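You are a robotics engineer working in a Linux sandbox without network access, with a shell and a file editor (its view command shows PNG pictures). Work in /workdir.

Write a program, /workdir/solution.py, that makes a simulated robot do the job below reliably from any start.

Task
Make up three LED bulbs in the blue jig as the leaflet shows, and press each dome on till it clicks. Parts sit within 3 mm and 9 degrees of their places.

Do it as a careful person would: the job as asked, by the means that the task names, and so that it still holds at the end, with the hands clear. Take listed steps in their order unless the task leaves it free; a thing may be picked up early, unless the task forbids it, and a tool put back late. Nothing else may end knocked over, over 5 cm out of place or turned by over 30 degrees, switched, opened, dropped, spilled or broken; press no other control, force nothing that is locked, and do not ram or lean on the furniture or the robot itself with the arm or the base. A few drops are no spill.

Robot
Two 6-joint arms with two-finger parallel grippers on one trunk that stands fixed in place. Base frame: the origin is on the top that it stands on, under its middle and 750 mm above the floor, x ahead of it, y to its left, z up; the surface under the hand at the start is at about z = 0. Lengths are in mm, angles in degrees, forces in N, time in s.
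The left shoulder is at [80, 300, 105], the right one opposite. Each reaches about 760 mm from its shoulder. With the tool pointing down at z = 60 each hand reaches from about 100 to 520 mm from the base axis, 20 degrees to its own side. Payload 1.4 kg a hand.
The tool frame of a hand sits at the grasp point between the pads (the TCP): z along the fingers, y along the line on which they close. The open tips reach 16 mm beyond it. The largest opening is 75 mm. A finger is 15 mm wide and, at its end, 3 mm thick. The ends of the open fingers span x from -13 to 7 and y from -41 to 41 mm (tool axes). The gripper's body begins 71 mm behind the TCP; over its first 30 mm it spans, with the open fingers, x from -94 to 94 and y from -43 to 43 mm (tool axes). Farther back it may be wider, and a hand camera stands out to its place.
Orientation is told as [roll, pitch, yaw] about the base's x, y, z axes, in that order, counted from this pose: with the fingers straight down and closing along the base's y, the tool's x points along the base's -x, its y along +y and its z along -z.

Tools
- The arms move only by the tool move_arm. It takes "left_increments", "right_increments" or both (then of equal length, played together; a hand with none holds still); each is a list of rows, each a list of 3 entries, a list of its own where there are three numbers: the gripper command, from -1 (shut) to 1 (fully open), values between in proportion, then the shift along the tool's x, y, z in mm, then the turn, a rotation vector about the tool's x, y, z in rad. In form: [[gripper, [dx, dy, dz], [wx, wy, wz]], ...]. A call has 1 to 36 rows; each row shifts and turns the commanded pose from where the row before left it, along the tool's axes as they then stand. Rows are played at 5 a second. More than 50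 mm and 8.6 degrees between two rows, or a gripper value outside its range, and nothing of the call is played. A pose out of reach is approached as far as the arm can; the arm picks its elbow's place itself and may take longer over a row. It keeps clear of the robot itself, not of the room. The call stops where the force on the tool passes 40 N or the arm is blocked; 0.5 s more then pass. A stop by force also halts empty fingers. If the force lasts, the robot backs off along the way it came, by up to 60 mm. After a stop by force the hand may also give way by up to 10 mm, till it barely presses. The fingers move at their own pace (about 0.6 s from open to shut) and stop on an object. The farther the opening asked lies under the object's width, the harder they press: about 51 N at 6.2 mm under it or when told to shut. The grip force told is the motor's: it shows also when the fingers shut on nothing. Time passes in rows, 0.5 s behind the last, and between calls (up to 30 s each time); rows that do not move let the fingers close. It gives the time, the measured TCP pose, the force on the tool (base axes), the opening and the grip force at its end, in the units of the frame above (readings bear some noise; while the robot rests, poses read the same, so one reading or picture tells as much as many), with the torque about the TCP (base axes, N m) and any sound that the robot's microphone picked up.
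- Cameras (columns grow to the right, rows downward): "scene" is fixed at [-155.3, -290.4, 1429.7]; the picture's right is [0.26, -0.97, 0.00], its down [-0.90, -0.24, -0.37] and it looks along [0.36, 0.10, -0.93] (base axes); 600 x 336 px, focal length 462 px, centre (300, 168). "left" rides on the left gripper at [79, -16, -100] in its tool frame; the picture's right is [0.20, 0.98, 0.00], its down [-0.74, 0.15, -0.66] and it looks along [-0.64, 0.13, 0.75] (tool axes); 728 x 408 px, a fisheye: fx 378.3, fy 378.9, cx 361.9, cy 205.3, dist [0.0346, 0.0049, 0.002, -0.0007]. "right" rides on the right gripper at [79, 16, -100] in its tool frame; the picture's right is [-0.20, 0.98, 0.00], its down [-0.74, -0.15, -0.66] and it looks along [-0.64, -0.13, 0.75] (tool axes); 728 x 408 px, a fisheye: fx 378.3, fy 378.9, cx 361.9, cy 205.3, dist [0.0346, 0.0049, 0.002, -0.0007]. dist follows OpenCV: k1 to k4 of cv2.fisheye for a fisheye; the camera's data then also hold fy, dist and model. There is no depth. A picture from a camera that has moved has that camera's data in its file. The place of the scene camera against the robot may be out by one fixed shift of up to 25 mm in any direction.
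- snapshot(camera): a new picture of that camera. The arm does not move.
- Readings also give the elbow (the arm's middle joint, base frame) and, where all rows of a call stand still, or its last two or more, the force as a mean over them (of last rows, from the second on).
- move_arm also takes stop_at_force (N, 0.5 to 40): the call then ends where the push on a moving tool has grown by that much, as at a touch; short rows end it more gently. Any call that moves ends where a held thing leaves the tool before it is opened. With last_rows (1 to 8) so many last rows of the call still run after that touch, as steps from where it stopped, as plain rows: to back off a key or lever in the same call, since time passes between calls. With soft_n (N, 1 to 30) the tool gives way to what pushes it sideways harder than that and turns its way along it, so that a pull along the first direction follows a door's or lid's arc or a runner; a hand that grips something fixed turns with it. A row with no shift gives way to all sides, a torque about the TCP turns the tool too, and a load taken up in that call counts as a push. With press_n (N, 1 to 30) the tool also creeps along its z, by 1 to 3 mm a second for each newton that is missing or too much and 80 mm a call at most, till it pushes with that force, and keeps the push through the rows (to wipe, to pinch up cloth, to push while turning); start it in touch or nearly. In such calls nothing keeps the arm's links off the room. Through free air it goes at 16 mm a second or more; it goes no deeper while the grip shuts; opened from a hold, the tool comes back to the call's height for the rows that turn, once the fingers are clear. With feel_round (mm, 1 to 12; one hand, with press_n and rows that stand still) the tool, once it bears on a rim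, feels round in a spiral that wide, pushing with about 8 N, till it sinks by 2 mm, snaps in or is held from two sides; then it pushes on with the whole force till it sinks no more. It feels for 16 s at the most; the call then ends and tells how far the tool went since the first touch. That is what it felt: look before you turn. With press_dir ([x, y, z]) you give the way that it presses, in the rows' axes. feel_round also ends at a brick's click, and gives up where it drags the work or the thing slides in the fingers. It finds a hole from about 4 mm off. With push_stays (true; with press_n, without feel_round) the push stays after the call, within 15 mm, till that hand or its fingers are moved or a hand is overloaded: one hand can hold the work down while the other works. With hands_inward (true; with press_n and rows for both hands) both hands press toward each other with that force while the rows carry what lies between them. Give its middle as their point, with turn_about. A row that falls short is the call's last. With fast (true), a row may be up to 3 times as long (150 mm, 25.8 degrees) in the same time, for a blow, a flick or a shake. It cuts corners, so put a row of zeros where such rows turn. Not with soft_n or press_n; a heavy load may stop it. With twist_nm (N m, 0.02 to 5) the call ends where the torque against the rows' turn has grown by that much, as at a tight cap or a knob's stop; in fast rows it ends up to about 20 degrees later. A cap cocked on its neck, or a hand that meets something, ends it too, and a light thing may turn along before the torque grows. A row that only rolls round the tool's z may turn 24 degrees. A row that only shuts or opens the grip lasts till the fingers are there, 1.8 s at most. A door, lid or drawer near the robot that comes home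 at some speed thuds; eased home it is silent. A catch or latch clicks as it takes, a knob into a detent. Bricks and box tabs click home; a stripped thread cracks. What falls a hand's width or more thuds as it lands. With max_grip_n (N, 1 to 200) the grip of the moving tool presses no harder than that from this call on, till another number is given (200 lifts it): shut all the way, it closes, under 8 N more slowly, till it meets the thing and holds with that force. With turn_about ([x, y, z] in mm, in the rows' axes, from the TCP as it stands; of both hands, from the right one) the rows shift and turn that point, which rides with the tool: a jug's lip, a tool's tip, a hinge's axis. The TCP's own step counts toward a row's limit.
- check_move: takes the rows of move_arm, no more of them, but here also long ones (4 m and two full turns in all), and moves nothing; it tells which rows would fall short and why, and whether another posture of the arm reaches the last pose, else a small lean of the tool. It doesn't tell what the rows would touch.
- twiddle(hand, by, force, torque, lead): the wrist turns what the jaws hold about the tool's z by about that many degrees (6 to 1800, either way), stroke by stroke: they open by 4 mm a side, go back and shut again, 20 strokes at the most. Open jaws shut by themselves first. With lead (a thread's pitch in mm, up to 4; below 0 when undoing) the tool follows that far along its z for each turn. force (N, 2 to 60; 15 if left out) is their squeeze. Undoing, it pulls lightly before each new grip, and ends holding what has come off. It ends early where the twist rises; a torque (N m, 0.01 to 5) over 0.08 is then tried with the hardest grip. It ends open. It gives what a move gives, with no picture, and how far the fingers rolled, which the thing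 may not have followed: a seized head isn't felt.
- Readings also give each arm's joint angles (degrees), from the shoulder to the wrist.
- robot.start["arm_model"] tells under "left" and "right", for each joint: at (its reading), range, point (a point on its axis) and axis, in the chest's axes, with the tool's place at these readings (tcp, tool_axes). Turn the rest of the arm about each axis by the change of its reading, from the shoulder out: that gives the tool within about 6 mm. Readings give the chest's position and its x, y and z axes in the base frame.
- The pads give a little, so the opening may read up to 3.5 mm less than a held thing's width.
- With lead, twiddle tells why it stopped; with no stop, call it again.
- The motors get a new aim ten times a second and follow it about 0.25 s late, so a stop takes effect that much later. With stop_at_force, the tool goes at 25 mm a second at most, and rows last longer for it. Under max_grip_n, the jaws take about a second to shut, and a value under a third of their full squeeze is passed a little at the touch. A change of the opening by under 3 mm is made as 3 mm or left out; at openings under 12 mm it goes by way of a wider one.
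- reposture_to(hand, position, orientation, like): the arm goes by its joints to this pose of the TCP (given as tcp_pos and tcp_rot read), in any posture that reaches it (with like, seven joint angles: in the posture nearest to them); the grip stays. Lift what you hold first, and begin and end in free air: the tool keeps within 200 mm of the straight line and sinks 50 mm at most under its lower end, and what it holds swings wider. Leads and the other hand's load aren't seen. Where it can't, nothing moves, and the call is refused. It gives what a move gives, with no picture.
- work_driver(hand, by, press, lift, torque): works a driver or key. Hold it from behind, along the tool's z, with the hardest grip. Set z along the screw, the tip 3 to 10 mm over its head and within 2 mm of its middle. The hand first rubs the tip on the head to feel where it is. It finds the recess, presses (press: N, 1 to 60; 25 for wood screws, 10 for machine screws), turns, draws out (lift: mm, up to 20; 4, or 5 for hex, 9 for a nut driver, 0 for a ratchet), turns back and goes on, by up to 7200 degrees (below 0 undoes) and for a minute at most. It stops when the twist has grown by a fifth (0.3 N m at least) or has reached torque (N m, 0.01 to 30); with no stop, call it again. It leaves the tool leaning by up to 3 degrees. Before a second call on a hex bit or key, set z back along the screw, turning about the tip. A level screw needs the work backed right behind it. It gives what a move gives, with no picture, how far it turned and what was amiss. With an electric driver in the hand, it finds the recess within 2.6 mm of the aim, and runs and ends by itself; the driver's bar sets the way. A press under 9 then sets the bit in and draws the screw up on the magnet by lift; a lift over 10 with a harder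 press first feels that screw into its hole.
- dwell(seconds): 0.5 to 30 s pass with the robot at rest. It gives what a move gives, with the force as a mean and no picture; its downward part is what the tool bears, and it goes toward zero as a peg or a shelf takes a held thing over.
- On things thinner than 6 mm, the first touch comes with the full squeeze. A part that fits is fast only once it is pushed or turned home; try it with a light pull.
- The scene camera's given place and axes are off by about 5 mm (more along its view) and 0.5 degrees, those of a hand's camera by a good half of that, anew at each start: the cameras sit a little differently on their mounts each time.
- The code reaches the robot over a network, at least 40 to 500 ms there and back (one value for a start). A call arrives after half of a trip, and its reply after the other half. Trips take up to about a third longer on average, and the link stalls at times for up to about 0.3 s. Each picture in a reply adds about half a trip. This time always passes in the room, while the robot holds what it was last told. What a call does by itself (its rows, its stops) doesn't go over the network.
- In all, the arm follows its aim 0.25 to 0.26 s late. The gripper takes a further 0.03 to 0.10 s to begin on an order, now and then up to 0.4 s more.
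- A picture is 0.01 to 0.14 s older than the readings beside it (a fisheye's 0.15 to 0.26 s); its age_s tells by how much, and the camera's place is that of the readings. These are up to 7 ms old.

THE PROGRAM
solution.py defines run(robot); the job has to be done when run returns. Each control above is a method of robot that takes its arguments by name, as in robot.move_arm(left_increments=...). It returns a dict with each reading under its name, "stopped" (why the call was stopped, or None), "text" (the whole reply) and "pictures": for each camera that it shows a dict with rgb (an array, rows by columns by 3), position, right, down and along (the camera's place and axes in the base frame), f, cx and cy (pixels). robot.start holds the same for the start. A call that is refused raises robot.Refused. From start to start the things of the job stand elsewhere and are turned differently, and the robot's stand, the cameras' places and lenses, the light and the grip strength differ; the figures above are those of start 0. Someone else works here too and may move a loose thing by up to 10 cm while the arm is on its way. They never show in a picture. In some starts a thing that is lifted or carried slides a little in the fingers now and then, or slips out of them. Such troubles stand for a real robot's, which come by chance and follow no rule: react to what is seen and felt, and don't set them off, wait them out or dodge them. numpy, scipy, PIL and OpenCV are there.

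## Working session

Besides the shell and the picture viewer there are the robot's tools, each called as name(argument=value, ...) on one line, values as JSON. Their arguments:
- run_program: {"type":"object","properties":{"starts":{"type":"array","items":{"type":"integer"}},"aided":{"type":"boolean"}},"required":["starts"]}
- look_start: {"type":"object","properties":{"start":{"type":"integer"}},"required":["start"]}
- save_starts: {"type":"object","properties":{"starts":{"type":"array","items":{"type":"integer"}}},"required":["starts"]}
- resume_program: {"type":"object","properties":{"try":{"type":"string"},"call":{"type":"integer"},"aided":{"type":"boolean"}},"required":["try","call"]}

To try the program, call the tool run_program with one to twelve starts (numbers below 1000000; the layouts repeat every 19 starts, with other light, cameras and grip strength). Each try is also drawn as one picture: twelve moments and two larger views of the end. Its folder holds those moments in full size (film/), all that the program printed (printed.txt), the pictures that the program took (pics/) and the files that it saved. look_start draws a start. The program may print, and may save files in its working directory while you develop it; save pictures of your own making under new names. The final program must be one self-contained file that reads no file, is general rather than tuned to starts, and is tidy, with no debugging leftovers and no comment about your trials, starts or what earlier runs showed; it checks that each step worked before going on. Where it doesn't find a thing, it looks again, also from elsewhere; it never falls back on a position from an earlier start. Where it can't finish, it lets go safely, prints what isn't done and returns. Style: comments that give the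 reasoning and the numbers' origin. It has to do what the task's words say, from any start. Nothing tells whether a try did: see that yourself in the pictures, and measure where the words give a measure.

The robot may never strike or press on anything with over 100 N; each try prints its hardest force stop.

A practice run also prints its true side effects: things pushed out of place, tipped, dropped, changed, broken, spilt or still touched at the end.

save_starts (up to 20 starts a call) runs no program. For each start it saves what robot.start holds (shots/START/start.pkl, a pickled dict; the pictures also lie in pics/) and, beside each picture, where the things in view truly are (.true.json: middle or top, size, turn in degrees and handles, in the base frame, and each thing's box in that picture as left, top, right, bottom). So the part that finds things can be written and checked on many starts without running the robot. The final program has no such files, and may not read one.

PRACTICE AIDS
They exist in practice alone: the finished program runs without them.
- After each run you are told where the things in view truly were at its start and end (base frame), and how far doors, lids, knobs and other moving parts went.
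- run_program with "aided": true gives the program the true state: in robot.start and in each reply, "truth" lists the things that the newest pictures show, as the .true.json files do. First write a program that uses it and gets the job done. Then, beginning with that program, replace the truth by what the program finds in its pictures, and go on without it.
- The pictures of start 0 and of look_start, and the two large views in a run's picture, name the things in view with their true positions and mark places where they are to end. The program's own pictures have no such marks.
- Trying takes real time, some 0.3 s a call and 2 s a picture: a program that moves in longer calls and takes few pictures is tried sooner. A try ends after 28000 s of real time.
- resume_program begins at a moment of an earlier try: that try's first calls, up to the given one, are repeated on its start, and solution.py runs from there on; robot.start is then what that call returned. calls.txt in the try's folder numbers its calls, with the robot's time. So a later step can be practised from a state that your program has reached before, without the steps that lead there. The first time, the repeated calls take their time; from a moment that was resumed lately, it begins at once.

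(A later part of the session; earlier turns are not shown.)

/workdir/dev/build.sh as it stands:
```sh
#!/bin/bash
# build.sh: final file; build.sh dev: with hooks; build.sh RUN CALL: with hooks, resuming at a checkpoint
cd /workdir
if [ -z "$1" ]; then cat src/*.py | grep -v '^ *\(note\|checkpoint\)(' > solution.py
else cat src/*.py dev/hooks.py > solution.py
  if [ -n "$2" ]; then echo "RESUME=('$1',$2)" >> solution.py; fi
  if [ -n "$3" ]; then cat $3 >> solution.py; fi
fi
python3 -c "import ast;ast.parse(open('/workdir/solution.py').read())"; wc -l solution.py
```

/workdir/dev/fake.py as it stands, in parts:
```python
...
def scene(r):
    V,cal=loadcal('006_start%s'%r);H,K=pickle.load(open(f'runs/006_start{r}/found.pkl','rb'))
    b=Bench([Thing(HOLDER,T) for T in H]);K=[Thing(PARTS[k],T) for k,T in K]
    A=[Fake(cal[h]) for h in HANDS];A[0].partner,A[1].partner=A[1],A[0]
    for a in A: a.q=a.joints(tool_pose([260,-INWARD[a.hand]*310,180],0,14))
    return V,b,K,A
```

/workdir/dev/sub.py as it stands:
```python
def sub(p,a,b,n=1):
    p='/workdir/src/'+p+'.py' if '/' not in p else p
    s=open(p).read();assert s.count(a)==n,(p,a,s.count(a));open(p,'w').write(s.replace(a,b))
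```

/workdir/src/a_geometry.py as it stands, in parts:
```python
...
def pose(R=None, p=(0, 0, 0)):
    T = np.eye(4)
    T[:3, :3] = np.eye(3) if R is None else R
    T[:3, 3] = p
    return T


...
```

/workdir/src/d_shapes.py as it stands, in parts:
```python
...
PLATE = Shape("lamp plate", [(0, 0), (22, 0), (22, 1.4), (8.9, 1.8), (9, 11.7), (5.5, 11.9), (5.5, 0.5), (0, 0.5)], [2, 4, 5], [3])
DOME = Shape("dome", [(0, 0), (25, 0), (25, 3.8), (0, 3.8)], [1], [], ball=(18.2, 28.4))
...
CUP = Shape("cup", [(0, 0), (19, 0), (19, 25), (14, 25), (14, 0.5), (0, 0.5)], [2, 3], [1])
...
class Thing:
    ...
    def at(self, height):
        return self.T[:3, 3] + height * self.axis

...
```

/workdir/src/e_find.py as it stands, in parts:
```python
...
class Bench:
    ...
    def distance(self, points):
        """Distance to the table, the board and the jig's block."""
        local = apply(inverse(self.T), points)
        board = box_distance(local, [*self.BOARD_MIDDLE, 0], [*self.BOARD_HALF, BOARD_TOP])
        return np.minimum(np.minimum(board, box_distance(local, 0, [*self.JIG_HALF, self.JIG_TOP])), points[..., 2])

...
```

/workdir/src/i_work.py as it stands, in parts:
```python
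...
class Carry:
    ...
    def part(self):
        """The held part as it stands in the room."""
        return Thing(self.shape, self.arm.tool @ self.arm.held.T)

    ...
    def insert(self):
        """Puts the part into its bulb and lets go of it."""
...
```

```bash
cd /workdir; cat src/f_arm.py src/g_plan.py
```

```text
# ------------------------------------------------------------------ motion
# Friction holds each joint till its command leads by about half a degree, and then it slips by as much. A command
# that trembles from row to row by a little more than that keeps the joints sliding: they follow its mean, and a
# chamfer can guide a part. When the tremor fades they come to rest within about 0.1 degrees.

TREMOR = np.array([0.38, 1.05, -1.05, 0.75, 0.6, 0.6])      # degrees; the signs make it nearly cancel at the fingertips
GEAR_PLAY = np.array([0.15, 0.02, 0.03, 0.04, 0.04, 0.04])  # degrees by which a link trails its motor
STIFFNESS = np.array([80.0, 80, 80, 10, 10, 10])            # N m per rad, from pressing the shut fingers on the board
FULL_GAP = 75.0
PINCH = np.array([1.5, 0.0, 9.0])  # the spot on the pads that meets a part's axis (tool axes)


class Mishap(Exception):
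    """A step did not go as planned; the job looks again and tries anew."""


class Arm:
    """Moves one arm in true coordinates: calibration, friction and gear play are allowed for here."""

    def __init__(self, robot, hand):
        self.robot, self.hand = robot, hand
        self.calibration, self.correction = Calibration(hand, robot.start), pose()
        # The robot takes only steps, so its command is known only by reckoning; `doubt` is how little that is trusted.
        self.q = self.command = joints_for(hand, read_pose(robot.start, hand))
        self.doubt, self.play = 0.8, np.zeros(6)
        self.opening, self.held, self.partner, self.clicked = FULL_GAP, None, None, False
        self.read(robot.start)

    def read(self, reply):
        q = joints_for(self.hand, read_pose(reply, self.hand))
        q = self.q if q is None else q
        self.play = np.clip(self.play - (q - self.q), -GEAR_PLAY, GEAR_PLAY)
        self.q, self.gap = q, reply[self.hand + "_finger_gap"]
        self.listen(reply)

    def listen(self, reply):
        self.clicked |= any(word in str(reply.get("heard", "")) for word in ("snap", "click"))

    def tool_at(self, q):
        return self.correction @ self.calibration.tool(q)

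    @property
    def tool(self):
        return self.tool_at(self.q + self.play)

    def slopes(self, q, point):
        """How a point that rides on the tool moves with each joint, in mm per degree."""
        return np.array([apply(self.tool_at(q + 0.01 * e), point) - apply(self.tool_at(q), point) for e in np.eye(6)]).T / 0.01

    def joints(self, T):
        """Joint angles for a pose; if the wrist would come to its stops, the fingertips still get there."""
        q = self.calibration.joints(inverse(self.correction) @ T)
        if joint_room(q) >= 1.5:
            return q
        q = np.clip(self.command if q is None else q, JOINT_RANGE[:, 0] + 1.5, JOINT_RANGE[:, 1] - 1.5)
        for _ in range(5):
            short = apply(T, PINCH) - apply(self.tool_at(q), PINCH)
            q = q + np.r_[np.clip(np.linalg.solve(self.slopes(q, PINCH)[:, :3], short), -8, 8), 0, 0, 0]
        if joint_room(q) < -1 or np.linalg.norm(short) > 1:
            raise Mishap("out of reach")
        return q

    def send(self, commands, **options):
        """Plays commanded joint angles, one a row."""
        rows, at = [], forward(self.hand, self.command)
        commands = np.clip(commands, JOINT_RANGE[:, 0], JOINT_RANGE[:, 1])
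        for q in commands:
            goal = forward(self.hand, q)
            distance, degrees = apart(at, goal)
            parts = int(max(distance / 48, degrees / 8.3)) + 1
            for T in [blend(at, goal, k / parts) for k in range(1, parts + 1)]:
                step, at = inverse(at) @ T, T
                rows.append([2 * self.opening / FULL_GAP - 1, step[:3, 3].tolist(), rotvec(step[:3, :3]).tolist()])
        for first in range(0, len(rows), 36):
            try:
                reply = self.robot.move_arm(**{self.hand + "_increments": rows[first:first + 36]}, **options)
                self.read(reply)
                trouble = reply["stopped"] or next((key for key in reply if "out of reach" in key), None)
            except self.robot.Refused as refusal:
                trouble = str(refusal)
            if trouble:  # the command then lies somewhere within friction's reach of the readings
                self.command, self.doubt = self.q, 1.0
                raise Mishap(trouble)
        self.command = commands[-1]

    def ease(self, poses, pace=3.0, vigour=1.0, touching=False):
        """Straight through these tool poses at about `pace` mm a row, trembling."""
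        path, at = [], self.tool_at(self.command)
        for T in poses:
            distance, degrees = apart(at, T)
            count = int(max(distance, 2 * degrees) / pace) + 1
            path, at = path + [self.joints(blend(at, T, k / count)) for k in range(1, count + 1)], T
        sizes = np.r_[np.full(len(path), vigour), np.linspace(vigour, 0.3, 6)[1:], 0]
        self.send(np.array(path + path[-1:] * 6) + np.outer(sizes * (-1) ** np.arange(len(sizes)), TREMOR))
        self.play = np.zeros(6)
        if not touching:  # in free air the joints have come to rest on the true command
            self.command = self.command + self.doubt * np.clip(self.q - self.command, -1.5 * self.doubt, 1.5 * self.doubt)
            self.doubt = max(0.6 * self.doubt, 0.4)

    def reach(self, T, within, tries=6):
        """Eases the fingertips to their place at T, again and more briskly till they are about `within` so many mm; returns the miss."""
        for k in range(tries):
            self.ease([T], pace=5.0, vigour=1 + 0.15 * min(k, 3))
            miss = np.linalg.norm(apply(self.tool, PINCH) - apply(T, PINCH))
            note("    reach", nudge_from(T, self.tool), miss, self.command - self.q)
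            if miss < within * (1 + 0.15 * k):
                break
            self.doubt = max(self.doubt, min(miss / 6, 1.0))
        return miss

    def press(self, force, point):
        """Presses straight down at a point on the tool: each joint is led by what its share of the load bends it."""
        levers = -np.degrees(self.slopes(self.q, point)[2]) / 1000
        self.send(np.linspace(self.command, self.q + np.degrees(force * levers / STIFFNESS), 4)[[1, 2, 3, 3]])

    def swing(self, stations, pace=35.0):
        """Through these joint angles by even turns of all joints, starting and ending gently."""
        self.correction, self.doubt = pose(), max(self.doubt, 0.6)
        stations = np.array([self.command] + list(stations))
        poses = [forward(self.hand, q) for q in stations]
        lengths = [max(apart(A, B)[0], 5 * apart(A, B)[1], 5 * abs(b - a).max(), 1e-3)
                   for A, B, a, b in zip(poses, poses[1:], stations, stations[1:])]
        along = np.r_[0, np.cumsum(lengths)]
        speeds = np.r_[0.3, 0.7, np.ones(int(along[-1] / pace)), 0.7, 0.3, 0]
        self.send(np.array([np.interp(np.cumsum(speeds) / speeds.sum() * along[-1], along, q) for q in stations.T]).T)

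    def grip(self, opening, force=200.0):
        """Opens or shuts. Moving fingers shake loose a joint that is about to slip, so all are first put at ease."""
        self.send([self.q])
        self.opening = opening
        self.send([self.command] * 2, max_grip_n=force)

    def look(self, board_grain=None):
        reply = self.robot.snapshot(camera=self.hand)
        picture = reply["pictures"][self.hand]
        self.listen(reply)
        # The camera's given place is a second reading of the joints, with noise of its own.
        again = joints_for(self.hand, camera_pose(picture) @ inverse(self.calibration.given_mount))
        view = View(picture, self.calibration, (self.q if again is None else (self.q + again) / 2) + self.play, self.gap)
        if board_grain is not None:
            localise(view, board_grain)
            self.correction = view.T @ inverse(self.calibration.tool(self.q + self.play) @ self.calibration.mount)
        return view
# ------------------------------------------------------------------ planning

def hand_balls(hand, gap):
    """The hand as balls (x, y, z, radius) in tool axes; all but the fingers have some millimetres to spare."""
    balls = []
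    for z in (13.5, 9, 4, -2, -8, -15, -22, -30, -42, -52):
        x0, x1, thick = (np.interp(-z, -FINGER[:, 0], FINGER[:, k]) for k in (1, 2, 3))
        for x in np.linspace(x0, x1, 3 if z > 0 else 6):
            balls += [(x, side * (gap / 2 + t), z, 0) for side in (1, -1) for t in (0, thick)]
    balls += [(x, y, -73, 20) for x in np.linspace(-80, 7, 5) for y in (-40, -14, 14, 40)]  # the fingers' carriage
    balls += [(-44, 0, z, 38) for z in (-105, -135, -166)]                                  # the motor
    balls += [(88, 17 * INWARD[hand], -110, 27), (55, 10 * INWARD[hand], -135, 18), (20, 0, -150, 18)]  # the camera on its stalk
    return np.array(balls, float)


def link_balls(arm, q):
    """The links from the elbow to the wrist as balls in the room."""
    _, elbow, fore, wrist = apply(arm.calibration.foot, links(arm.hand, q + arm.calibration.values[:6])[1])
    return np.c_[np.r_[np.linspace(elbow, fore, 6), [(fore + wrist) / 2, wrist]], np.full(8, 46.0)]


def placed(T, balls):
    return np.c_[apply(T, balls[:, :3]), balls[:, 3]]


def rod_distance(points, a, b):
    t = np.clip((points - a) @ (b - a) / np.dot(b - a, b - a), 0, 1)
    return np.linalg.norm(points - a - t[..., None] * (b - a), axis=-1)


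# Degrees by which a swing may turn the shoulder, which lifts the hand, the elbow, which takes it out from the arm's base,
# and the base, which takes it in from the wall.
LIFTS = [np.array([*turns, 0, 0, 0]) for turns in ((0, 0, 0), (0, -6, 0), (0, -13, 0), (0, -22, 0), (0, -34, 0), (0, 0, -18),
                                                   (0, -8, -30), (15, -10, 0), (30, -16, 0))]
ROUTE_MARGIN = 22.0  # mm that a swing should keep from everything


class Room:
    """What one arm has to keep clear of. `shunned` are tool poses at which something went wrong before."""

    def __init__(self, bench, things, arm, other_q, surcharge=0.0, shunned=()):
        self.bench, self.things, self.arm, self.surcharge, self.shunned = bench, things, arm, surcharge, shunned
        other = arm.partner
        self.other = np.r_[link_balls(other, other_q), placed(other.calibration.tool(other_q), hand_balls(other.hand, FULL_GAP)[-26:])]
        self.other_tcp = other.calibration.tool(other_q)[:3, 3]

    def gaps(self, balls, things):
        """For each set of balls, the least gap to these things."""
        points, least = balls[..., :3], np.full(balls.shape[:-1], 50.0)
        for thing in things:
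            near = np.sum((points - thing.middle) ** 2, -1) < 110 ** 2
            least[near] = np.minimum(least[near], thing.distance(points[near]) - balls[near][:, 3])
        return least.min(-1)

    def clearance(self, path, gap, load=None, met=()):
        """For joint angles along a path: the gap to the ground and the things `met` on purpose, and the gap to all else."""
        arm, own = self.arm, hand_balls(self.arm.hand, gap)
        if load is not None:
            own = np.r_[own, np.c_[load, np.zeros(len(load))]]
        balls = np.array([np.r_[placed(arm.calibration.tool(q), own), link_balls(arm, q)] for q in path])
        points, radii = balls[..., :3], balls[..., 3]
        close = np.minimum((self.bench.distance(points) - radii).min(-1), self.gaps(balls, met))
        rest = np.minimum(self.bench.bounds(points), np.linalg.norm(points[..., :2], axis=-1) - 60)  # the trunk's mast
        for hand in HANDS:
            rest = np.minimum(rest, rod_distance(points, arm_base(hand) * [1, 1, 0], arm_base(hand)) - 70)
        rest = np.minimum(rest, np.linalg.norm(points - self.other_tcp, axis=-1) - 50) - radii
        coarse = balls[:, ::-1][:, :len(own) + 8 - 200]
        for k, q in enumerate(path):  # the hand against its own upper arm
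            shoulder, elbow = links(arm.hand, q)[1][:2]
            rest[k, :-8] = np.minimum(rest[k, :-8], rod_distance(points[k, :-8], shoulder, elbow) - 48 - radii[k, :-8])
        to_other = np.linalg.norm(coarse[..., None, :3] - self.other[:, :3], axis=-1) - coarse[..., 3:] - self.other[:, 3]
        rest = np.minimum(rest.min(-1), to_other.min((1, 2)) - 10)
        return close, np.minimum(rest, self.gaps(balls, [thing for thing in self.things if thing not in met]))

    def route(self, goal, gap, load=None, cruise=0.0):
        """A swing to these joint angles, over things and above the height `cruise`: the mm that it has to spare, and its stations."""
        start, best = self.arm.q, (-np.inf, None)
        tips = np.r_[hand_balls(self.arm.hand, gap)[:12, :3], np.zeros((0, 3)) if load is None else load]
        ends = [self.arm.calibration.tool(q)[:3, 3] for q in (start, goal)]
        at_ends = np.minimum(*self.clearance([start, goal], gap, load))
        for up, down in sorted(product(LIFTS, repeat=2), key=lambda pair: np.abs(pair).sum()):
            stations = [start, start + up, goal + down, goal]
            path = np.vstack([np.linspace(a, b, int(abs(b - a).max() / 2.5) + 2)[1:] for a, b in zip(stations, stations[1:])])
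            if min(map(joint_room, path)) < min(0.5, joint_room(start)):
                continue
            # The arm cuts corners and trails, so the margin grows with the distance from either end.
            tools = np.array([self.arm.calibration.tool(q) for q in path])
            away = np.linalg.norm(tools[:, None, :3, 3] - ends, axis=-1)
            slack = np.min(np.minimum(*self.clearance(path, gap, load)) - np.minimum((at_ends - 2 + 0.3 * away).min(1), ROUTE_MARGIN))
            lowest_point = (tools[:, 2, :3] @ tips.T).min(1) + tools[:, 2, 3]
            slack = min(slack, max(np.min(lowest_point - np.minimum(0.7 * away.min(1), cruise)) / 5, -5))
            if slack > best[0]:
                best = (slack, stations[1:])
            if slack >= 0:
                break
        return best


class Grip:
    """How a kind of part is held and put in."""

    def __init__(self, heights, force, seat, entry, ledge=None):
        self.heights, self.force = heights, force  # mm up its axis: the usual place, then those for a part that has fallen over
        self.seat = seat    # mm of its origin above the holder's when it is home
        self.entry = entry  # mm above that at which it first can touch
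        self.ledge = ledge  # and at which its rim passes the edge of a step that has no chamfer


GRIPS = {HOUSING: Grip((56.0, 15.0), 35.0, 8.0, 18.0),       # by the short cylinder under its rim, or by its cap
         DRIVER: Grip((18.0, 22.0, 0.6), 28.0, 48.0, 26.0),  # by its post, above the small components, or by its rim
         PLATE: Grip((9.3, 1.0), 35.0, 61.0, 14.3, 7.5),     # by its boss, the tips just off the LEDs, or by its rim
         DOME: Grip((16.0, 18.2), 40.0, 68.0, 6.0, 6.0)}     # by its equator, firmly enough to be pressed home in this hold
BACK_OFF = 42.0  # mm from the grasp at which the open tips are clear of any part
HEADINGS = range(0, 360, 15)
PAD = np.array([[x, 0, z] for z in np.arange(-50, 14.0) for x in np.arange(*(np.interp(-z, -FINGER[:, 0], FINGER[:, k]) for k in (1, 2)))])


class Grasp:
    """A way to hold a part: `height` mm up its axis, the fingers leaning against that axis by `lean` and opened `spare` mm too wide."""

    def __init__(self, shape, height, lean, spare):
        self.shape, self.height, self.lean = shape, height, lean
        radii = np.arange(0, shape.radius + 1, 0.2)
        near = np.stack(np.broadcast_arrays(radii[:, None], 0.0, height + np.array([-1.0, 0.0, 5.0])), -1)
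        self.width = 2 * radii[(shape.distance(near) < 0.2).any(1)].max()
        self.opening = min(self.width + spare, FULL_GAP)
        # The fingers widen toward the hand, so at some leans they would shut on a wider piece of the part instead.
        self.sound = shape.distance(apply(self.tool(pose(), 0), PAD + (self.width / 2 + 1.5) * EY)).min() > 0.4

    def tool(self, T, heading):
        """The tool's pose on a part at T."""
        return T @ tool_pose(self.height * EZ, heading, self.lean) @ pose(p=-PINCH)


def backed_off(T, by=BACK_OFF):
    """The tool drawn back between its own axis and the vertical."""
    return shifted(T, by * unit(EZ - T[:3, 2]))


def strain(q):
    """A cost for working at these joint angles, infinite near a joint's stop or with the elbow nearly straight."""
    if joint_room(q) < 3 or q[2] < 32:
        return np.inf
    return max(0, 15 - joint_room(q)) * 0.5 + max(0, abs(q[2] - 102) - 42) * 0.3 + abs(q[5]) * 0.03 + abs(q[4] - 90) * 0.05


def visit_cost(room, grasp, T, lift, met):
    """Cost of coming to a grasp at T and leaving it, one way with the part lifted by `lift`; infinite if it would touch."""
    if T[2, 2] > -0.45 or abs(T[2, 1]) > 0.45:
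        return np.inf
    path = []
    for way in (T, backed_off(T), shifted(T, lift * EZ), backed_off(T, BACK_OFF / 2)):
        path.append(room.arm.calibration.joints(way))
        if strain(path[-1]) == np.inf:
            return np.inf
    close, rest = room.clearance(path, grasp.opening, met=met)
    failures = sum(distance < 25 and degrees < 20 for distance, degrees in (apart(T, other) for other in room.shunned))
    if min(close[[0, 1, 3]]) < 0.8 or rest.min() < 1 or failures > 1:
        return np.inf
    return max(map(strain, path)) + max(0, 16 - rest.min()) + max(0, 2 - close[0]) + 8 * failures


class Goal:
    """Where a part is to go: its pose, about whose z it may be turned unless `keyed`, and what it meets there."""

    def __init__(self, T, lift=15.0, met=(), keyed=False, tilts=(0,), cost=0.0):
        self.T, self.lift, self.met, self.keyed, self.tilts, self.cost = T, lift, met, keyed, tilts, cost

    def poses(self, shape):
        """Each allowed pose as (heading of the tool on the part, the part's pose)."""
        for heading, tilt in product(HEADINGS, self.tilts):
            R = turn(level(heading + 90), tilt)
            yield heading, self.T @ pose(R, lowest(shape, R) * EZ - shape.height / 2 * R[:, 2] * [1, 1, 0])


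class Transfer:
    """One arm takes a part with a grasp at the tool pose `take`, and sets it down with the tool at `put`."""

    def __init__(self, cost, arm, part, grasp, take, put, goal):
        self.cost, self.arm, self.part, self.grasp, self.take, self.put, self.goal = cost, arm, part, grasp, take, put, goal
        self.part_at = put @ inverse(take) @ part.T


def best_transfer(rooms, part, goals):
    """The cheapest way to bring a part to one of these goals in one grasp, or None."""
    fallen, best = part.tilt > 50, None
    # At a lean of 10 to 15 degrees the fingertips are right under the wrist, so a push does not make them skid.
    # Beyond 30 the seat is also out of the camera's sight.
    leans = range(-160, 170, 10) if fallen else range(-10, 40, 10) if goals[0].met else range(-40, 70, 10)
    leans = sorted(leans, key=lambda lean: abs(lean - 16))
    # Headings count from the way the part leans, unless its pins set them.
    frame = part.T if part.tilt < 5 or goals[0].keyed else part.T @ pose(turn(EZ, bearing(part.T[2, :3])))
    touched = [part] + [thing for thing in rooms[0].things if thing.distance(apply(part.T, part.shape.skin)).min() < 2.5]
    heights = GRIPS[part.shape].heights[:None if fallen else 1]
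    for spare, height, lean, room in product((18, 9), heights, leans, rooms):  # the narrower opening is for tight places
        cost = (8 * heights.index(height) if fallen else 0.15 * abs(lean - 16)) + 1.5 * (18 - spare) + room.surcharge
        grasp = Grasp(part.shape, height, lean, spare)
        if not grasp.sound or best and cost > best.cost:
            continue
        takes = {h: visit_cost(room, grasp, grasp.tool(frame, h), 15.0, touched) for h in HEADINGS}
        for goal in goals:
            if cost + goal.cost + min(takes.values()) >= (best.cost if best else np.inf):
                continue
            for heading, T in goal.poses(part.shape):
                h = min((heading, (heading + 180) % 360) if goal.keyed else HEADINGS, key=takes.get)
                total = cost + goal.cost + takes[h] + 0.1 * angle(T[:3, 2], EZ) * (T[2, 2] > 0.5)
                if total < (best.cost if best else np.inf):
                    total += visit_cost(room, grasp, grasp.tool(T, heading), goal.lift, [*goal.met, part])
                    if total < (best.cost if best else np.inf):
                        best = Transfer(total, room.arm, part, grasp, grasp.tool(frame, h), grasp.tool(T, heading), goal)
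    return best
```

```bash
cd /workdir; cat src/h_job.py
```

```text
# ----------------------------------------------------------------- the scene

# First looks, as (x, y inward from the arm's own base, z, heading inward, lean): between them they cover the bench
# from both sides, turn every joint for the calibration, and stay well above the tallest part (78 mm).
SURVEY = [(330, 0, 150, 0, 8), (210, -10, 140, -5, 0), (240, 0, 140, 80, 0), (330, 50, 130, 60, 12), (240, 110, 140, -75, 0),
          (190, 170, 140, 30, 3), (250, 260, 150, 50, 7), (340, 230, 160, 20, 15), (370, 190, 135, -40, 14),
          (300, 150, 125, 10, 25), (370, 40, 150, -65, 12)]
SURVEY_RIGHT_END = [(350, -180, 150, -20, 10), (230, -220, 140, -50, 3), (240, -130, 140, 60, 0)]  # on the left is a wall


class Scene:
    """What stands where, and how the arms get about and look at it."""

    def __init__(self, robot):
        self.arms = [Arm(robot, hand) for hand in HANDS]
        self.arms[0].partner, self.arms[1].partner = self.arms[::-1]
        self.loose = []
        self.bulbs = []    # for each holder a list: the holder and the parts that are seated in it
        self.views = []    # the pictures taken since anything last moved
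        self.shunned = []  # tool poses at which something went wrong
        self.grain = self.bench = self.last_seen = None

    def things(self, but=None):
        return [thing for thing in self.bench.stands + self.loose + sum(self.bulbs, []) if thing is not but]

    def missing(self, shape):
        return len(self.bulbs) - sum(thing.shape is shape for thing in self.things())

    def lose(self, part):
        self.loose.remove(part)
        self.views, self.last_seen = self.views[-3:], part.middle

    # ---- moving about

    def parked(self, arm):
        return arm.calibration.joints(tool_pose([260, -310 * INWARD[arm.hand], 200], 0, 18))

    def at_rest(self, arm):
        return abs(arm.q - self.parked(arm)).max() < 3

    def rooms(self, but=None):
        """Each arm's room while the other is parked; changing arms costs a little."""
        return [Room(self.bench, self.things(but), arm, self.parked(arm.partner), 2.0 * self.at_rest(arm), self.shunned) for arm in self.arms]

    def route(self, arm, q, other_q):
        load = None if arm.held is None else apply(arm.held.T, arm.held.shape.skin)
        # Any loose part may have been moved, so the way leads above the tallest of them wherever it stood.
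        cruise = BOARD_TOP + 10 + max([part.shape.height for part in self.loose], default=0)
        return Room(self.bench, self.things(), arm, other_q).route(q, max(arm.gap, arm.opening), load, cruise)

    def swing(self, arm, q):
        spare, stations = self.route(arm, q, arm.partner.q)
        if spare < -ROUTE_MARGIN:
            raise Mishap("no free way")
        arm.swing(stations)

    def park(self, arm):
        if not self.at_rest(arm):
            self.swing(arm, self.parked(arm))

    def travel(self, arm, T):
        self.park(arm.partner)
        self.swing(arm, arm.joints(T))

    # ---- looking

    def look(self, arm):
        self.views = self.views[-39:] + [arm.look(self.grain)]
        return self.views[-1]

    def watch(self, point, distance=100.0, earlier=(), best_lean=20):
        """A list with a picture of a point `distance` beyond the fingers, from another side than the earlier views; empty if out of sight."""
        sides = [view.eye - point for view in earlier if view.shows(point)]
        others, choices = [thing for thing in self.things() if thing.distance(point) > 2], []
        for room, heading, lean, back in product(self.rooms(), range(0, 360, 30), (0, 15, 30, 45), (0, 40, 100)):
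            # 25 degrees off the tool's axis, the point shows midway between the fingertips and the picture's edge.
            eye = room.arm.calibration.mount[:3, 3]
            T = tool_pose(point, heading, lean) @ pose(p=[0.47 * (distance + back - eye[2]) - eye[0], 0, -distance - back])
            q, eye = room.arm.calibration.joints(T), apply(T, eye)
            if T[2, 3] > 105 and strain(q) < np.inf:
                # The nearer an earlier view was, the less a second one from its side would add.
                sameness = max([(70 - abs(wrap(bearing(eye - point) - bearing(side)))) * 70 / np.linalg.norm(side) for side in sides] + [0])
                hidden = any(thing.hides(point[None], eye)[0] for thing in others)
                cost = strain(q) + 2 * room.surcharge + 0.2 * abs(lean - best_lean) + 0.1 * back + sameness + 15 * hidden
                choices.append((cost + 30 * any(np.linalg.norm(point + side - eye) < 30 for side in sides), room, q))
        for _, room, q in sorted(choices, key=lambda choice: choice[0]):
            arm = room.arm
            if np.min(room.clearance([q], arm.gap)) > 15 and self.route(arm, q, self.parked(arm.partner))[0] > -10:
                self.park(arm.partner)
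                self.swing(arm, q)
                return [self.look(arm)]
        return []

    def survey(self, higher):
        """Calibrates the arms and finds the jig and the parts."""
        for arm in self.arms[::-1]:
            s = INWARD[arm.hand]
            for x, y, z, heading, lean in SURVEY_RIGHT_END * (s > 0) + SURVEY:
                arm.swing([arm.calibration.joints(tool_pose([x, s * (y - 300), z + higher], s * heading, lean + higher / 3))])
                self.look(arm)
            arm.swing([self.parked(arm)])
        calibrate(self.views, [arm.calibration for arm in self.arms])
        note("calibrated", *[arm.calibration.values for arm in self.arms])
        self.bench = find_bench(self.views)
        if self.bench is None:
            raise Mishap("the jig was not found")
        self.bulbs, self.last_seen = [[holder] for holder in self.bench.holders], self.bench.T[:3, 3]
        self.grain = merged_grain(self.views)
        for tilt, shape in sorted(((tilt, shape) for shape in PARTS for tilt in RESTS[shape]), key=lambda pair: pair[0]):
            if self.missing(shape):
                self.loose += search(shape, self.views, self.bench, self.bench.places(), self.things(), tilt)[:self.missing(shape)]
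        note("found", *["%s %s t%d %.2f" % (part.shape.name[:2], part.middle.round(), part.tilt, part.sure) for part in self.loose])

    def confirm(self, part):
        """Looks at a loose part from two more sides and measures it anew; if it isn't really there, it counts as lost."""
        views = self.watch(part.middle)
        views += self.watch(part.middle, earlier=views)
        sure, seen = settle(Thing(part.shape, part.T), views, self.bench, self.things(part))
        note("confirm", part.shape.name, sure, seen.middle, seen.tilt)
        if sure > BORNE_OUT:
            part.T, part.views = seen.T, part.views + views
        else:
            self.lose(part)
        return sure > BORNE_OUT

    def spot(self, shape, near, radius, expected=()):
        """Searches the present views round a place for one missing part; tells whether a closer look bears it out."""
        around = self.bench.places()
        around = around[np.linalg.norm(around[:, :2] - near[:2], axis=1) < radius]
        # What fell may have pushed its neighbours aside, so it may reach into their old places.
        found = [part for tilt in RESTS[shape] for part in search(shape, self.views, self.bench, around, self.things(), tilt, 12.0)]
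        note("spot", shape.name, near, *["%s t%d %.2f" % (part.middle.round(), part.tilt, part.sure) for part in found])
        for part in sorted(found, key=lambda part: 0.15 * (part.tilt > 50) - part.sure)[:3] + list(expected):  # standing is likelier
            self.loose.append(part)
            if self.confirm(part):
                return True
        return False

    def seek(self, shape):
        """Finds one missing part, looking first round the place where one was lost and then all over the bench."""
        near = self.last_seen
        tour = sorted(apply(self.bench.T, grid((-130, 10, 150), np.arange(-490, 500, 140))), key=lambda place: np.linalg.norm(place - near))
        for place in [near] + [near + 75 * level(a) for a in range(0, 360, 120)] + tour:
            place = place * [1, 1, 0] + (BOARD_TOP + 10) * EZ
            if self.bench.bounds(place) > 0 and self.watch(place, 130.0, self.views[-2:], 0) and self.spot(shape, place, 150):
                return True
        return False

    def inspect(self, shape, seat, views):
        """Looks for a part on or just above its seat, from more sides if need be. Returns it (or None) and whether it is home."""
        for looks_left in (2, 1, 0):
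            rated = []
            for share in (0, 0.3, 0.6, 1):
                part = Thing(shape, shifted(seat.T, share * GRIPS[shape].entry * EZ))
                fit(part, views, [1.5, 1.5, 2, 3, 3, 0], seat.met)
                rated.append((seated_belief(part, views, seat.met) - 0.05 * (share > 0), part))
            sure, part = max(rated, key=lambda pair: pair[0])
            there = sure > 0.4  # seated parts rate 0.45 to 0.85, empty seats 0.35 at most
            off = np.linalg.norm(part.middle - Thing(shape, seat.T).middle)
            note("inspect", shape.name, sure, off, part.tilt)
            if (there and off < 3.5 and part.tilt < 7) or not looks_left:
                break
            views = views + self.watch(part.middle, 70.0, views)
        part.views = views
        return part if there else None, there and off < 3.5 and part.tilt < 7

    def find_pins(self, housing):
        """Turns the housing's frame so that its x runs through the pins; tells whether they were seen."""
        for looks_left in range(4, -1, -1):
            degrees, lead = pin_bearing(housing, housing.views, self.things(housing))
            note("pins", wrap(bearing(housing.T[:3, 0]) + degrees, 180), lead)
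            if lead > 0.2 or not looks_left:
                break
            housing.views = housing.views + self.watch(housing.at(5), 100.0, housing.views, 30)
        housing.T = housing.T @ pose(turn(EZ, degrees))
        return lead > 0.12  # wrong directions lead by 0.1 at most
```

```bash
cd /workdir; cat src/i_work.py; cat dev/hooks.py
```

```text
# ------------------------------------------------------------------- the job

ARRIVAL = 15.0  # mm above the first possible touch at which a part arrives from a swing
HOVER = 6.0     # and at which it is lined up
STEP = 8.0      # mm by which the command runs ahead of a sinking part; blocked, that makes a push of about 4 N
HOME = 3.0      # mm within which a part counts as down on its seat; the lowest ledge that it can catch on is 6 mm up
# Where a part is aimed, in mm outward and sideways from its seat. The fits have about 1 mm of play. A hand that is blocked
# skids outward, which helps a part in only if it touches on the inner side.
AIMS = (((-1.1, 0), (-2.2, -0.6), (-0.4, 0.6)), ((-1.4, 0), (-1.4, -1.4), (-1.4, 1.4)))
TWISTS = (6, 6, 6, -12, -12, -6, -6)  # steps in degrees by which a housing feels for the slots, which forgive about 4


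class Carry:
    """One arm carries out one transfer."""

    def __init__(self, scene, plan):
        self.scene, self.plan, self.arm, self.shape = scene, plan, plan.arm, plan.part.shape
        self.grip, self.returning = GRIPS[self.shape], False

    def part(self):
        """The held part as it stands in the room."""
        return Thing(self.shape, self.arm.tool @ self.arm.held.T)

    def tool_for(self, T):
        return T @ inverse(self.arm.held.T)

    def height(self, home):
        return self.part().T[2, 3] - home[2, 3]

    def holding(self):
        return self.arm.held is not None and abs(self.arm.gap - self.plan.grasp.width + 1) < 4

    def take(self):
        scene, arm, part = self.scene, self.arm, self.plan.part
        arm.opening = self.plan.grasp.opening
        scene.travel(arm, backed_off(self.plan.take))
        view, seen = scene.look(arm), Thing(self.shape, part.T)
        fit(seen, [view], [2, 2, 0.5, 1, 1, 1], scene.things(part))
        sure = belief(seen, [view], scene.things(part))
        note("take", self.shape.name, arm.hand, self.plan.grasp.lean, part.middle, part.tilt, nudge_from(part.T, seen.T), sure)
        if sure < 0.45:
            scene.confirm(part)
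            raise Mishap("the %s is not where it was" % self.shape.name)
        T = seen.T @ inverse(part.T) @ self.plan.take
        arm.ease([backed_off(T, 4)], pace=5.0)
        if arm.reach(T, within=1.6) > 4:
            raise Mishap("the fingers met something")
        arm.grip(0, self.grip.force)
        note("gap", arm.gap, self.plan.grasp.width, nudge_from(T, arm.tool))
        scene.lose(part)
        scene.views = []
        # The fingers push the part to the middle between them.
        T = inverse(arm.tool) @ seen.T
        arm.held = Thing(self.shape, shifted(T, -apply(T, self.plan.grasp.height * EZ)[1] * EY))
        if not self.holding():
            raise Mishap("the fingers missed the %s" % self.shape.name)
        arm.ease([shifted(arm.tool, 18 * EZ)], pace=5.0)

    def study(self, others=()):
        """Takes a picture and measures how the part sits in the fingers, where it may have slid or swung."""
        arm = self.arm
        view, axes = arm.look(self.scene.grain), arm.tool[:3, :3]
        if not self.holding():
            raise Mishap("the %s slipped out" % self.shape.name)
        part = self.part()
        fit(part, [view], [0.6, 0.4, 0.6, 0.3, 0.3 if self.shape is DOME else 0.8, 0.3], others, (4, 3, 2, 1.5), axes)
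        # One picture tells little about distance, so it has to favour another hold clearly.
        rated = [(max(edge_belief(part, [view], others) + 0.14, 0.45), part)]
        for slide, swing in product((0, 4, 8, 12, 16), (0, -12, 12)):
            if slide > 8 and max(sure for sure, _ in rated) > 0.65:
                break
            part = Thing(self.shape, shifted(turned(self.part().T, turn(axes[:, 1], swing), apply(arm.tool, PINCH)), -slide * EZ))
            fit(part, [view], [2.5, 0.5, 2.5, 0.3, 6, 0.3], others, axes=axes)
            rated.append((edge_belief(part, [view], others), part))
        part = max(rated, key=lambda pair: pair[0])[1]
        note("held", nudge_from(arm.held.T, inverse(arm.tool) @ part.T), np.array([pair[0] for pair in rated]))
        arm.held.T = inverse(arm.tool) @ part.T
        return view

    def move_over(self, T, height, touching=True):
        self.arm.ease([self.tool_for(shifted(T, height * EZ))], pace=2.5, touching=touching)

    def dip(self, T, outward):
        """Like a lid: dips the outer edge into the step, slides it up to the wall, which centres it, and levels the part."""
        def askew(out, height, tilt=6):  # 6 degrees lower the edge by a good 2 mm
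            return self.tool_for(pose(turn(level(outward + 90), tilt) @ T[:3, :3], T[:3, 3] + out * level(outward) + height * EZ))

        ledge = self.grip.ledge
        self.arm.ease([askew(0, self.grip.entry + 4), askew(0, ledge + 4), askew(-2, ledge + 3.5), askew(-2, ledge + 0.5)], 1.5, touching=True)
        if self.height(T) < ledge + 4:
            self.arm.ease([askew(5, ledge + 0.5)] * 2 + [askew(5, ledge - 1.5, 5), askew(3, 0, 0)], 1.0, touching=True)
            note("  dip", nudge_from(T, self.part().T))

    def lower(self, home, aims):
        """Lowers the part step by step, at the next aim if it meets something; tells whether it got home."""
        outward, twists = bearing(home[:3, 3] - arm_base(self.arm.hand)), list(TWISTS)
        for k, (out, aside) in enumerate(aims):
            # Rubbing would only drag the housing along, since it rocks in its holder. So the part is lifted off between tries.
            offset = out * level(outward) + aside * level(outward + 90)
            if k:
                self.move_over(shifted(home, offset), self.height(home) + 5.5, touching=False)
            if self.grip.ledge:
                self.dip(shifted(home, offset), outward)
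            for _ in range(16):
                aim = max(self.height(home) - STEP, 0)
                self.move_over(shifted(home, offset), aim)
                height = self.height(home)
                note("  push", k, len(twists), nudge_from(home, self.part().T))
                if height > self.grip.entry + 5 and height - aim > HOME or apart(home, self.part().T)[0] > height + 8:
                    return False  # it does not sit in the fingers as was thought
                if height < HOME:
                    self.move_over(shifted(home, offset), -3)
                    return True
                if height - aim > HOME:
                    if not (self.shape is HOUSING and 7 < height < 13.5):  # the pins rest on the holder 11 mm above home
                        break
                    if not twists:
                        raise Mishap("the pins did not find the slots")
                    home = home @ pose(turn(EZ, twists.pop(0)))
        return False

    def let_go(self):
        self.arm.grip(min(max(self.plan.grasp.opening, self.arm.gap + 8), FULL_GAP))  # wider if it caught the part elsewhere
        self.arm.held = None
        self.arm.ease([backed_off(self.arm.tool)], pace=6.0)

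    def set_down(self, T):
        """Puts the part down on the bench at T and finds where it has come to rest."""
        scene, arm = self.scene, self.arm
        scene.travel(arm, self.tool_for(shifted(T, ARRIVAL * EZ)))
        self.study()
        arm.reach(self.tool_for(shifted(T, HOVER * EZ)), within=3.0, tries=2)
        self.move_over(T, -1.5)
        scene.last_seen = self.part().middle
        self.let_go()
        scene.look(arm)
        scene.spot(self.shape, scene.last_seen, 50, [Thing(self.shape, T)])

    def put_back(self):
        """Returns the part to where it was; at a second try with the hand as it took it, which is sure to be within reach."""
        T = self.plan.take @ self.arm.held.T if self.returning else self.plan.part.T
        self.returning, floor = True, self.plan.part.T[2, 3] - lowest(self.shape, self.plan.part.T[:3, :3])
        self.set_down(pose(T[:3, :3], [*T[:2, 3], floor + lowest(self.shape, T[:3, :3])]))

    def line_up(self, home, nest):
        """Brings the part just above its seat, measuring both in the same picture; returns the seat's pose."""
        view = self.study([nest])
        fit(nest, [view], [1, 1, 0, 0, 0, 0], [self.part()], reaches=(4, 3, 2, 1.5))
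        note("  nest", nest.T[:2, 3] - home[:2, 3], np.array(support(nest, [view], [self.part()])))
        home = pose(home[:3, :3], [*nest.T[:2, 3], home[2, 3]])
        self.arm.reach(self.tool_for(shifted(home, (self.grip.entry + HOVER) * EZ)), within=2.5, tries=3)
        return home

    def press_home(self):
        """Presses the dome ever harder till it clicks; a push fit takes up to about 25 N."""
        arm = self.arm
        for _ in range(3):
            start = arm.tool
            for force in range(5, 36, 3):
                # Gear play lets the reading sink by up to 12 mm; more means that the dome slides through the fingers.
                if arm.clicked or start[2, 3] - arm.tool[2, 3] > 14:
                    break
                arm.press(force, arm.held.at(0))
                note("  press", force, nudge_from(start, arm.tool), arm.clicked)
            arm.press(0, arm.held.at(0))
            if arm.clicked:
                return
            # Let go, it settles square on its seat.
            arm.grip(FULL_GAP)
            arm.reach(start, within=2.0)
            arm.grip(0, self.grip.force)

    def insert(self):
        """Puts the part into its bulb and lets go of it."""
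        arm, home, bulb = self.arm, self.plan.part_at, self.plan.goal.met
        nest, above = Thing(bulb[:2][-1].shape, bulb[:2][-1].T), self.grip.entry + ARRIVAL
        self.scene.travel(arm, self.tool_for(shifted(home, above * EZ)))
        arm.clicked = False
        for aims in 2 * AIMS:
            home = self.line_up(home, nest)
            if self.lower(home, aims):
                break
            self.move_over(home, above)
        else:
            raise Mishap("the %s did not go in" % self.shape.name)
        if self.shape is DOME:
            self.press_home()
        self.let_go()


class Job:
    def __init__(self, robot):
        self.scene, self.carry = Scene(robot), None
        self.vain_searches = dict.fromkeys(PARTS, 0)

    def seats(self, shape):
        """A goal for each holder that is ready for this kind of part. The holders' slots run along the jig."""
        grip, R = GRIPS[shape], self.scene.bench.T[:3, :3] @ turn(EZ, 90)
        return [Goal(pose(R, bulb[0].at(grip.seat)), grip.entry + ARRIVAL, bulb, keyed=shape is HOUSING)
                for bulb in self.scene.bulbs if len(bulb) == PARTS.index(shape) + 1]

    def free_spots(self, part):
        """Poses on the bare board with room for the hand, nearest the jig first."""
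        bench = self.scene.bench
        spots = apply(bench.T, grid(np.arange(-75, 170, 40), np.arange(-400, 401, 50), BOARD_TOP))
        room = np.min([thing.distance(spots + 8 * EZ) for thing in self.scene.things(part)], 0)
        spots = spots[(room > 50) & (bench.distance(spots + 60 * EZ) > 45) & (np.linalg.norm(spots - part.middle, axis=1) > 50 * (part.tilt < 6))]
        return [pose(p=spot) for spot in sorted(spots, key=lambda spot: np.linalg.norm(spot - bench.T[:3, 3]))]

    def detour(self, part, seats):
        """A transfer to a place on the board from which the part can go on: upright if that is possible, else lying."""
        shape, rooms, spots = part.shape, self.scene.rooms(), self.free_spots(part)
        tilts = (0,) if shape is HOUSING or part.tilt < 50 else (0, 20, -20, 40, -40)  # from there a flat part drops upright
        upright = []
        for T in spots:
            onward = best_transfer(self.scene.rooms(part), Thing(shape, T), [Goal(goal.T, goal.lift, goal.met) for goal in seats])
            if onward:
                upright.append(Goal(T, tilts=tilts, cost=onward.cost))
            if len(upright) == 12:
                break
        plan = best_transfer(rooms, part, upright) if upright else None
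        if plan or not upright or part.tilt < 50 or shape is PLATE:
            return plan
        if shape is DOME:  # on the board it would roll over again; a cup holds it, 3.7 mm down in its mouth
            spots = [pose(p=cup.at(CUP.height - 3.7)) for cup in self.scene.bench.cups
                     if all(other.distance(cup.at(40)) > 30 for other in self.scene.loose)]
        lying = [Goal(T, tilts=(RESTS[shape][1], -RESTS[shape][1]), cost=0.01 * np.linalg.norm(T[:3, 3] - upright[0].T[:3, 3])) for T in spots]
        best, least = None, np.inf
        while lying and least > 20:  # costs under 20 are those of easy grasps
            plan = best_transfer(rooms, part, lying)
            if not plan or plan.cost > least:
                break
            lying.remove(plan.goal)
            onward = best_transfer(self.scene.rooms(part), Thing(shape, plan.part_at), upright)
            if onward and max(plan.cost, onward.cost) < least:
                best, least = plan, max(plan.cost, onward.cost)
        return best

    def direct(self, part, seats):
        """A transfer straight to one of the seats."""
        ready = part.tilt < 6 and (part.shape is not HOUSING or self.scene.find_pins(part))
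        return best_transfer(self.scene.rooms(), part, seats) if ready else None

    def next_transfer(self, shape):
        scene, seats = self.scene, self.seats(shape)
        # Far parts go first: only one arm reaches them, and they should get the holder on that side.
        parts = sorted((part for part in scene.loose if part.shape is shape), key=lambda part: -abs(part.middle[1]))
        # Before them goes what lies beside a holder, where the next part seated would hem it in.
        urgent = [part for part in parts if part.tilt > 50 and any(np.linalg.norm(part.middle - seat.T[:3, 3]) < 110 for seat in seats)]
        for way, candidates in ((self.detour, urgent), (self.direct, parts), (self.detour, parts)):
            for part in candidates:
                plan = way(part, seats)
                if plan:
                    return plan
        scene.shunned.clear()
        for part in parts:
            scene.confirm(part)
        raise Mishap("no %s within reach" % shape.name)

    def take_stock(self, shape, seat, views, fastened):
        """Counts a part as seated if the pictures show it so, as loose if they show it askew; tells whether they show it."""
        part, home = self.scene.inspect(shape, seat, views)
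        if home and fastened:
            seat.met.append(part if shape is HOUSING else Thing(shape, seat.T))
        elif part:
            self.scene.loose.append(part)
        return part is not None

    def find_lost(self, shape):
        """Looks for all that is missing of the parts still to come, since the hand could run into them."""
        scene = self.scene
        for seat in self.seats(shape):
            if scene.missing(shape) and np.linalg.norm(seat.T[:2, 3] - scene.last_seen[:2]) < 70:
                self.take_stock(shape, seat, scene.watch(seat.T[:3, 3], 90.0), fastened=shape is not DOME)
        for kind in PARTS[PARTS.index(shape):]:
            needed = kind is shape and not any(part.shape is shape for part in scene.loose)
            while scene.missing(kind) and self.vain_searches[kind] < 1 + 2 * needed:
                self.vain_searches[kind] += not scene.seek(kind)

    def advance(self, shape):
        """Brings one part of this kind a step nearer to its seat."""
        self.find_lost(shape)
        if not self.seats(shape):
            return
        plan = self.next_transfer(shape)
        note("PLAN", shape.name, plan.arm.hand, plan.cost, "lean", plan.grasp.lean, "h", plan.grasp.height, plan.part.middle, plan.part.tilt, "->", plan.part_at[:3, 3], angle(plan.part_at[:3, 2], EZ))
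        self.carry = Carry(self.scene, plan)
        self.carry.take()
        if plan.goal.met:
            self.carry.insert()
            self.scene.last_seen = plan.part_at[:3, 3]
            self.take_stock(shape, plan.goal, [self.scene.look(plan.arm)], fastened=shape is not DOME or plan.arm.clicked)
        else:
            self.carry.set_down(plan.part_at)
        self.carry = None
        checkpoint(self)

    def recover(self):
        """After a mishap: puts back what is still held, and leaves the hand empty and clear."""
        if self.carry is None:
            return
        carry, arm = self.carry, self.carry.arm
        self.scene.shunned += [carry.plan.take, carry.plan.put]
        if arm.held is not None:
            self.scene.last_seen = carry.part().middle
        if carry.holding():
            arm.ease([shifted(arm.tool, 25 * EZ)], pace=5.0)
        if carry.holding():
            carry.put_back()
        else:
            carry.let_go()
        self.carry = None

    def attempt(self, step, *arguments):
        try:
            self.recover()
            step(*arguments)
        except Mishap as mishap:
            print("Setback:", mishap)

    def work(self):
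        scene = self.scene
        for higher in (0, 15, 30):
            if scene.bench is None:
                self.attempt(scene.survey, higher)
                checkpoint(self)
        if scene.bench is None:
            print("Not done: no bulb was made.")
            return
        for shape in PARTS:
            for _ in range(15):
                if self.seats(shape):
                    self.attempt(self.advance, shape)
        for arm in 2 * scene.arms:
            self.attempt(scene.park, arm)
        for name, bulb in zip(("left", "middle", "right"), scene.bulbs):
            if len(bulb) <= len(PARTS):
                print("Not done: the %s bulb lacks its %s." % (name, ", ".join(shape.name for shape in PARTS[len(bulb) - 1:])))


def run(robot):
    Job(robot).work()


# ---- development hooks
import pickle,os,time,traceback
np.set_printoptions(precision=2,suppress=True,linewidth=200)
NOW=[0];VIEWS=[];LOG=[];CALLS=[0];OUT=open('log.txt','w');TRUTH=[None];JOB=[None];RESUME=None
def note(*a): print('[%d v%d]'%(CALLS[0],len(VIEWS)-1),*[round(float(x),2) if isinstance(x,(float,np.floating)) else x for x in a],file=OUT,flush=True)
_print=print
def print(*a,**k):
    _print(*a,**k)
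    if 'file' not in k: note('PRINT',*a)
_look=Arm.look
def _l(self,*a,**k):
    v=_look(self,*a,**k);v.index=len(VIEWS);v.marks=[];v.truth=TRUTH[0];v.call=CALLS[0];VIEWS.append(v)
    for o in VIEWS[:-30]: o._steepness=o._edge_map=None;o._masks={}
    return v
Arm.look=_l
_fit=fit
def fit(thing,views,*a,**k):
    _fit(thing,views,*a,**k)
    if len(views)==1 and hasattr(views[0],'marks'): views[0].marks.append((thing.shape.name,thing.T.copy()))
class Counted:
    def __init__(s,r):
        s._r=r;s.start=r.start;s.Refused=r.Refused
        if len(r.start.get('pictures',{}))<3: s.start=dict(r.start,pictures=pickle.load(open('/workdir/shots/0/start.pkl','rb'))['pictures'])
    def __getattr__(s,n):
        f=getattr(s._r,n)
        def g(**k):
            CALLS[0]+=1;r=f(**k);s.last=r;NOW[0]=r.get('time');TRUTH[0]=r.get('truth')
            for key in r:
                if not key.startswith(('left_','right_','chest')) and 'joints allow' not in key and key not in('taken','time','stopped','text','pictures','truth'): note('KEY',key,r[key])
            if r.get('stopped'): note('STOPPED',r['stopped'])
            return r
        return g
def vdict(v): return dict(rgb=cv2.imencode('.png',v.rgb)[1],hand=v.hand,q=v.q,gap=v.gap,nudge=v.nudge,T=v.T,focal=v.focal,centre=v.centre,dist=v.dist,marks=v.marks,truth=v.truth,call=v.call)
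STATES={}
def dump():
    pickle.dump(dict(views=[vdict(v) for v in VIEWS],cal={v.hand:(v.calibration.values,v.calibration.given_mount) for v in VIEWS},states=STATES,log=LOG),open('views.pkl','wb'))
SHAPES={s.name:s for s in (*PARTS,HOLDER,CUP,PEDESTAL)}
def checkpoint(job):
    sc=job.scene
    if sc.bench is None: return
    th=lambda t:None if t is None else dict(t.__dict__,shape=t.shape.name,views=[v.index for v in t.views])
    if 'grain' not in STATES: STATES['grain']=(sc.grain.detail,sc.grain.weight,sc.grain.corner)
    STATES[CALLS[0]]=pickle.dumps(dict(vain={k.name:v for k,v in job.vain_searches.items()},n=len(VIEWS),holders=[th(t) for t in sc.bench.holders],loose=[th(t) for t in sc.loose],bulbs=[[th(t) for t in b] for b in sc.bulbs],views=[v.index for v in sc.views],
        rest={k:v for k,v in sc.__dict__.items() if k not in('arms','loose','bulbs','views','grain','bench')},
        arms=[dict({k:v for k,v in a.__dict__.items() if k not in('robot','partner','calibration','held','reply')},held=th(a.held)) for a in sc.arms]))
    note('CHECKPOINT',CALLS[0],'cpu %.0f'%time.process_time(),'sim',NOW[0])
def load_state(job,run,call):
    D=pickle.load(open('/workdir/runs/%s/views.pkl'%run,'rb'));S=pickle.loads(D['states'][call]);sc=job.scene;cal={}
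    for a in sc.arms:
        v,a.calibration.given_mount=D['cal'][a.hand];a.calibration.set(v);cal[a.hand]=a.calibration
    for i,d in enumerate(D['views'][:S['n']]):
        v=View(dict(rgb=cv2.imdecode(d['rgb'],1),f=d['focal'][0],fy=d['focal'][1],cx=d['centre'][0],cy=d['centre'][1],dist=d['dist']),cal[d['hand']],d['q'],d['gap']);v.nudge=d['nudge'];v.place();v.index=i;v.marks=d['marks'];v.truth=d['truth'];v.call=d['call'];VIEWS.append(v)
    def th(d):
        if d is None: return None
        t=Thing(SHAPES[d['shape']],d['T']);t.__dict__.update({k:v for k,v in d.items() if k!='shape'});t.views=[VIEWS[i] for i in t.views];return t
    CALLS[0]=call;sc.grain=Grain(*D['states']['grain']);sc.bench=Bench([th(t) for t in S['holders']]);sc.loose=[th(t) for t in S['loose']];sc.bulbs=[[h]+[th(t) for t in b if t['shape']!='holder'] for h,b in zip(sc.bench.holders,S['bulbs'])]
    sc.views=[VIEWS[i] for i in S['views']];sc.__dict__.update(S['rest'])
    for a,d in zip(sc.arms,S['arms']): d['held']=th(d['held']);a.__dict__.update(d)
    job.vain_searches.update({SHAPES[k]:v for k,v in S.get('vain',{}).items()})
def rd(a): r=a.reply;return np.array(r[a.hand+'_contact_force'])
def run(robot):
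    job=Job(Counted(robot))
    if RESUME: load_state(job,*RESUME)
    try: job.work()
    except Exception:
        note('CRASH',traceback.format_exc());raise
    finally: dump()
```

```bash
cd /workdir; python3 - <<'E'
import sys; sys.path.insert(0,'dev')
from sub import sub
sub('i_work.py','''        if plan or not upright or part.tilt < 50 or shape is PLATE:
            return plan
        if shape is DOME:  # on the board it would roll over again; a cup holds it, 3.7 mm down in its mouth
            spots = [pose(p=cup.at(CUP.height - 3.7)) for cup in self.scene.bench.cups
                     if all(other.distance(cup.at(40)) > 30 for other in self.scene.loose)]
''','''        if plan or not upright or part.tilt < 50 or shape in (PLATE, DOME):  # these two do not stay on their sides
            return plan
''')
E
grep -n "cups" src/*.py; dev/build.sh dev
```

```text
src/e_find.py:85:        self.cups = [Thing(CUP, self.T @ pose(p=[-10, y, BOARD_TOP])) for y in (215, 290, 365)]
src/e_find.py:86:        self.stands = self.pedestals + self.cups
src/i_work.py:227:            spots = [pose(p=cup.at(CUP.height - 3.7)) for cup in self.scene.bench.cups
1905 solution.pyTraceback (most recent call last):
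  File "<stdin>", line 3, in <module>
  File "/workdir/dev/sub.py", line 3, in sub
    s=open(p).read();assert s.count(a)==n,(p,a,s.count(a));open(p,'w').write(s.replace(a,b))
      ~~~~^^^
FileNotFoundError: [Errno 2] No such file or directory: '/workdir/src/i_work.py.py'
```

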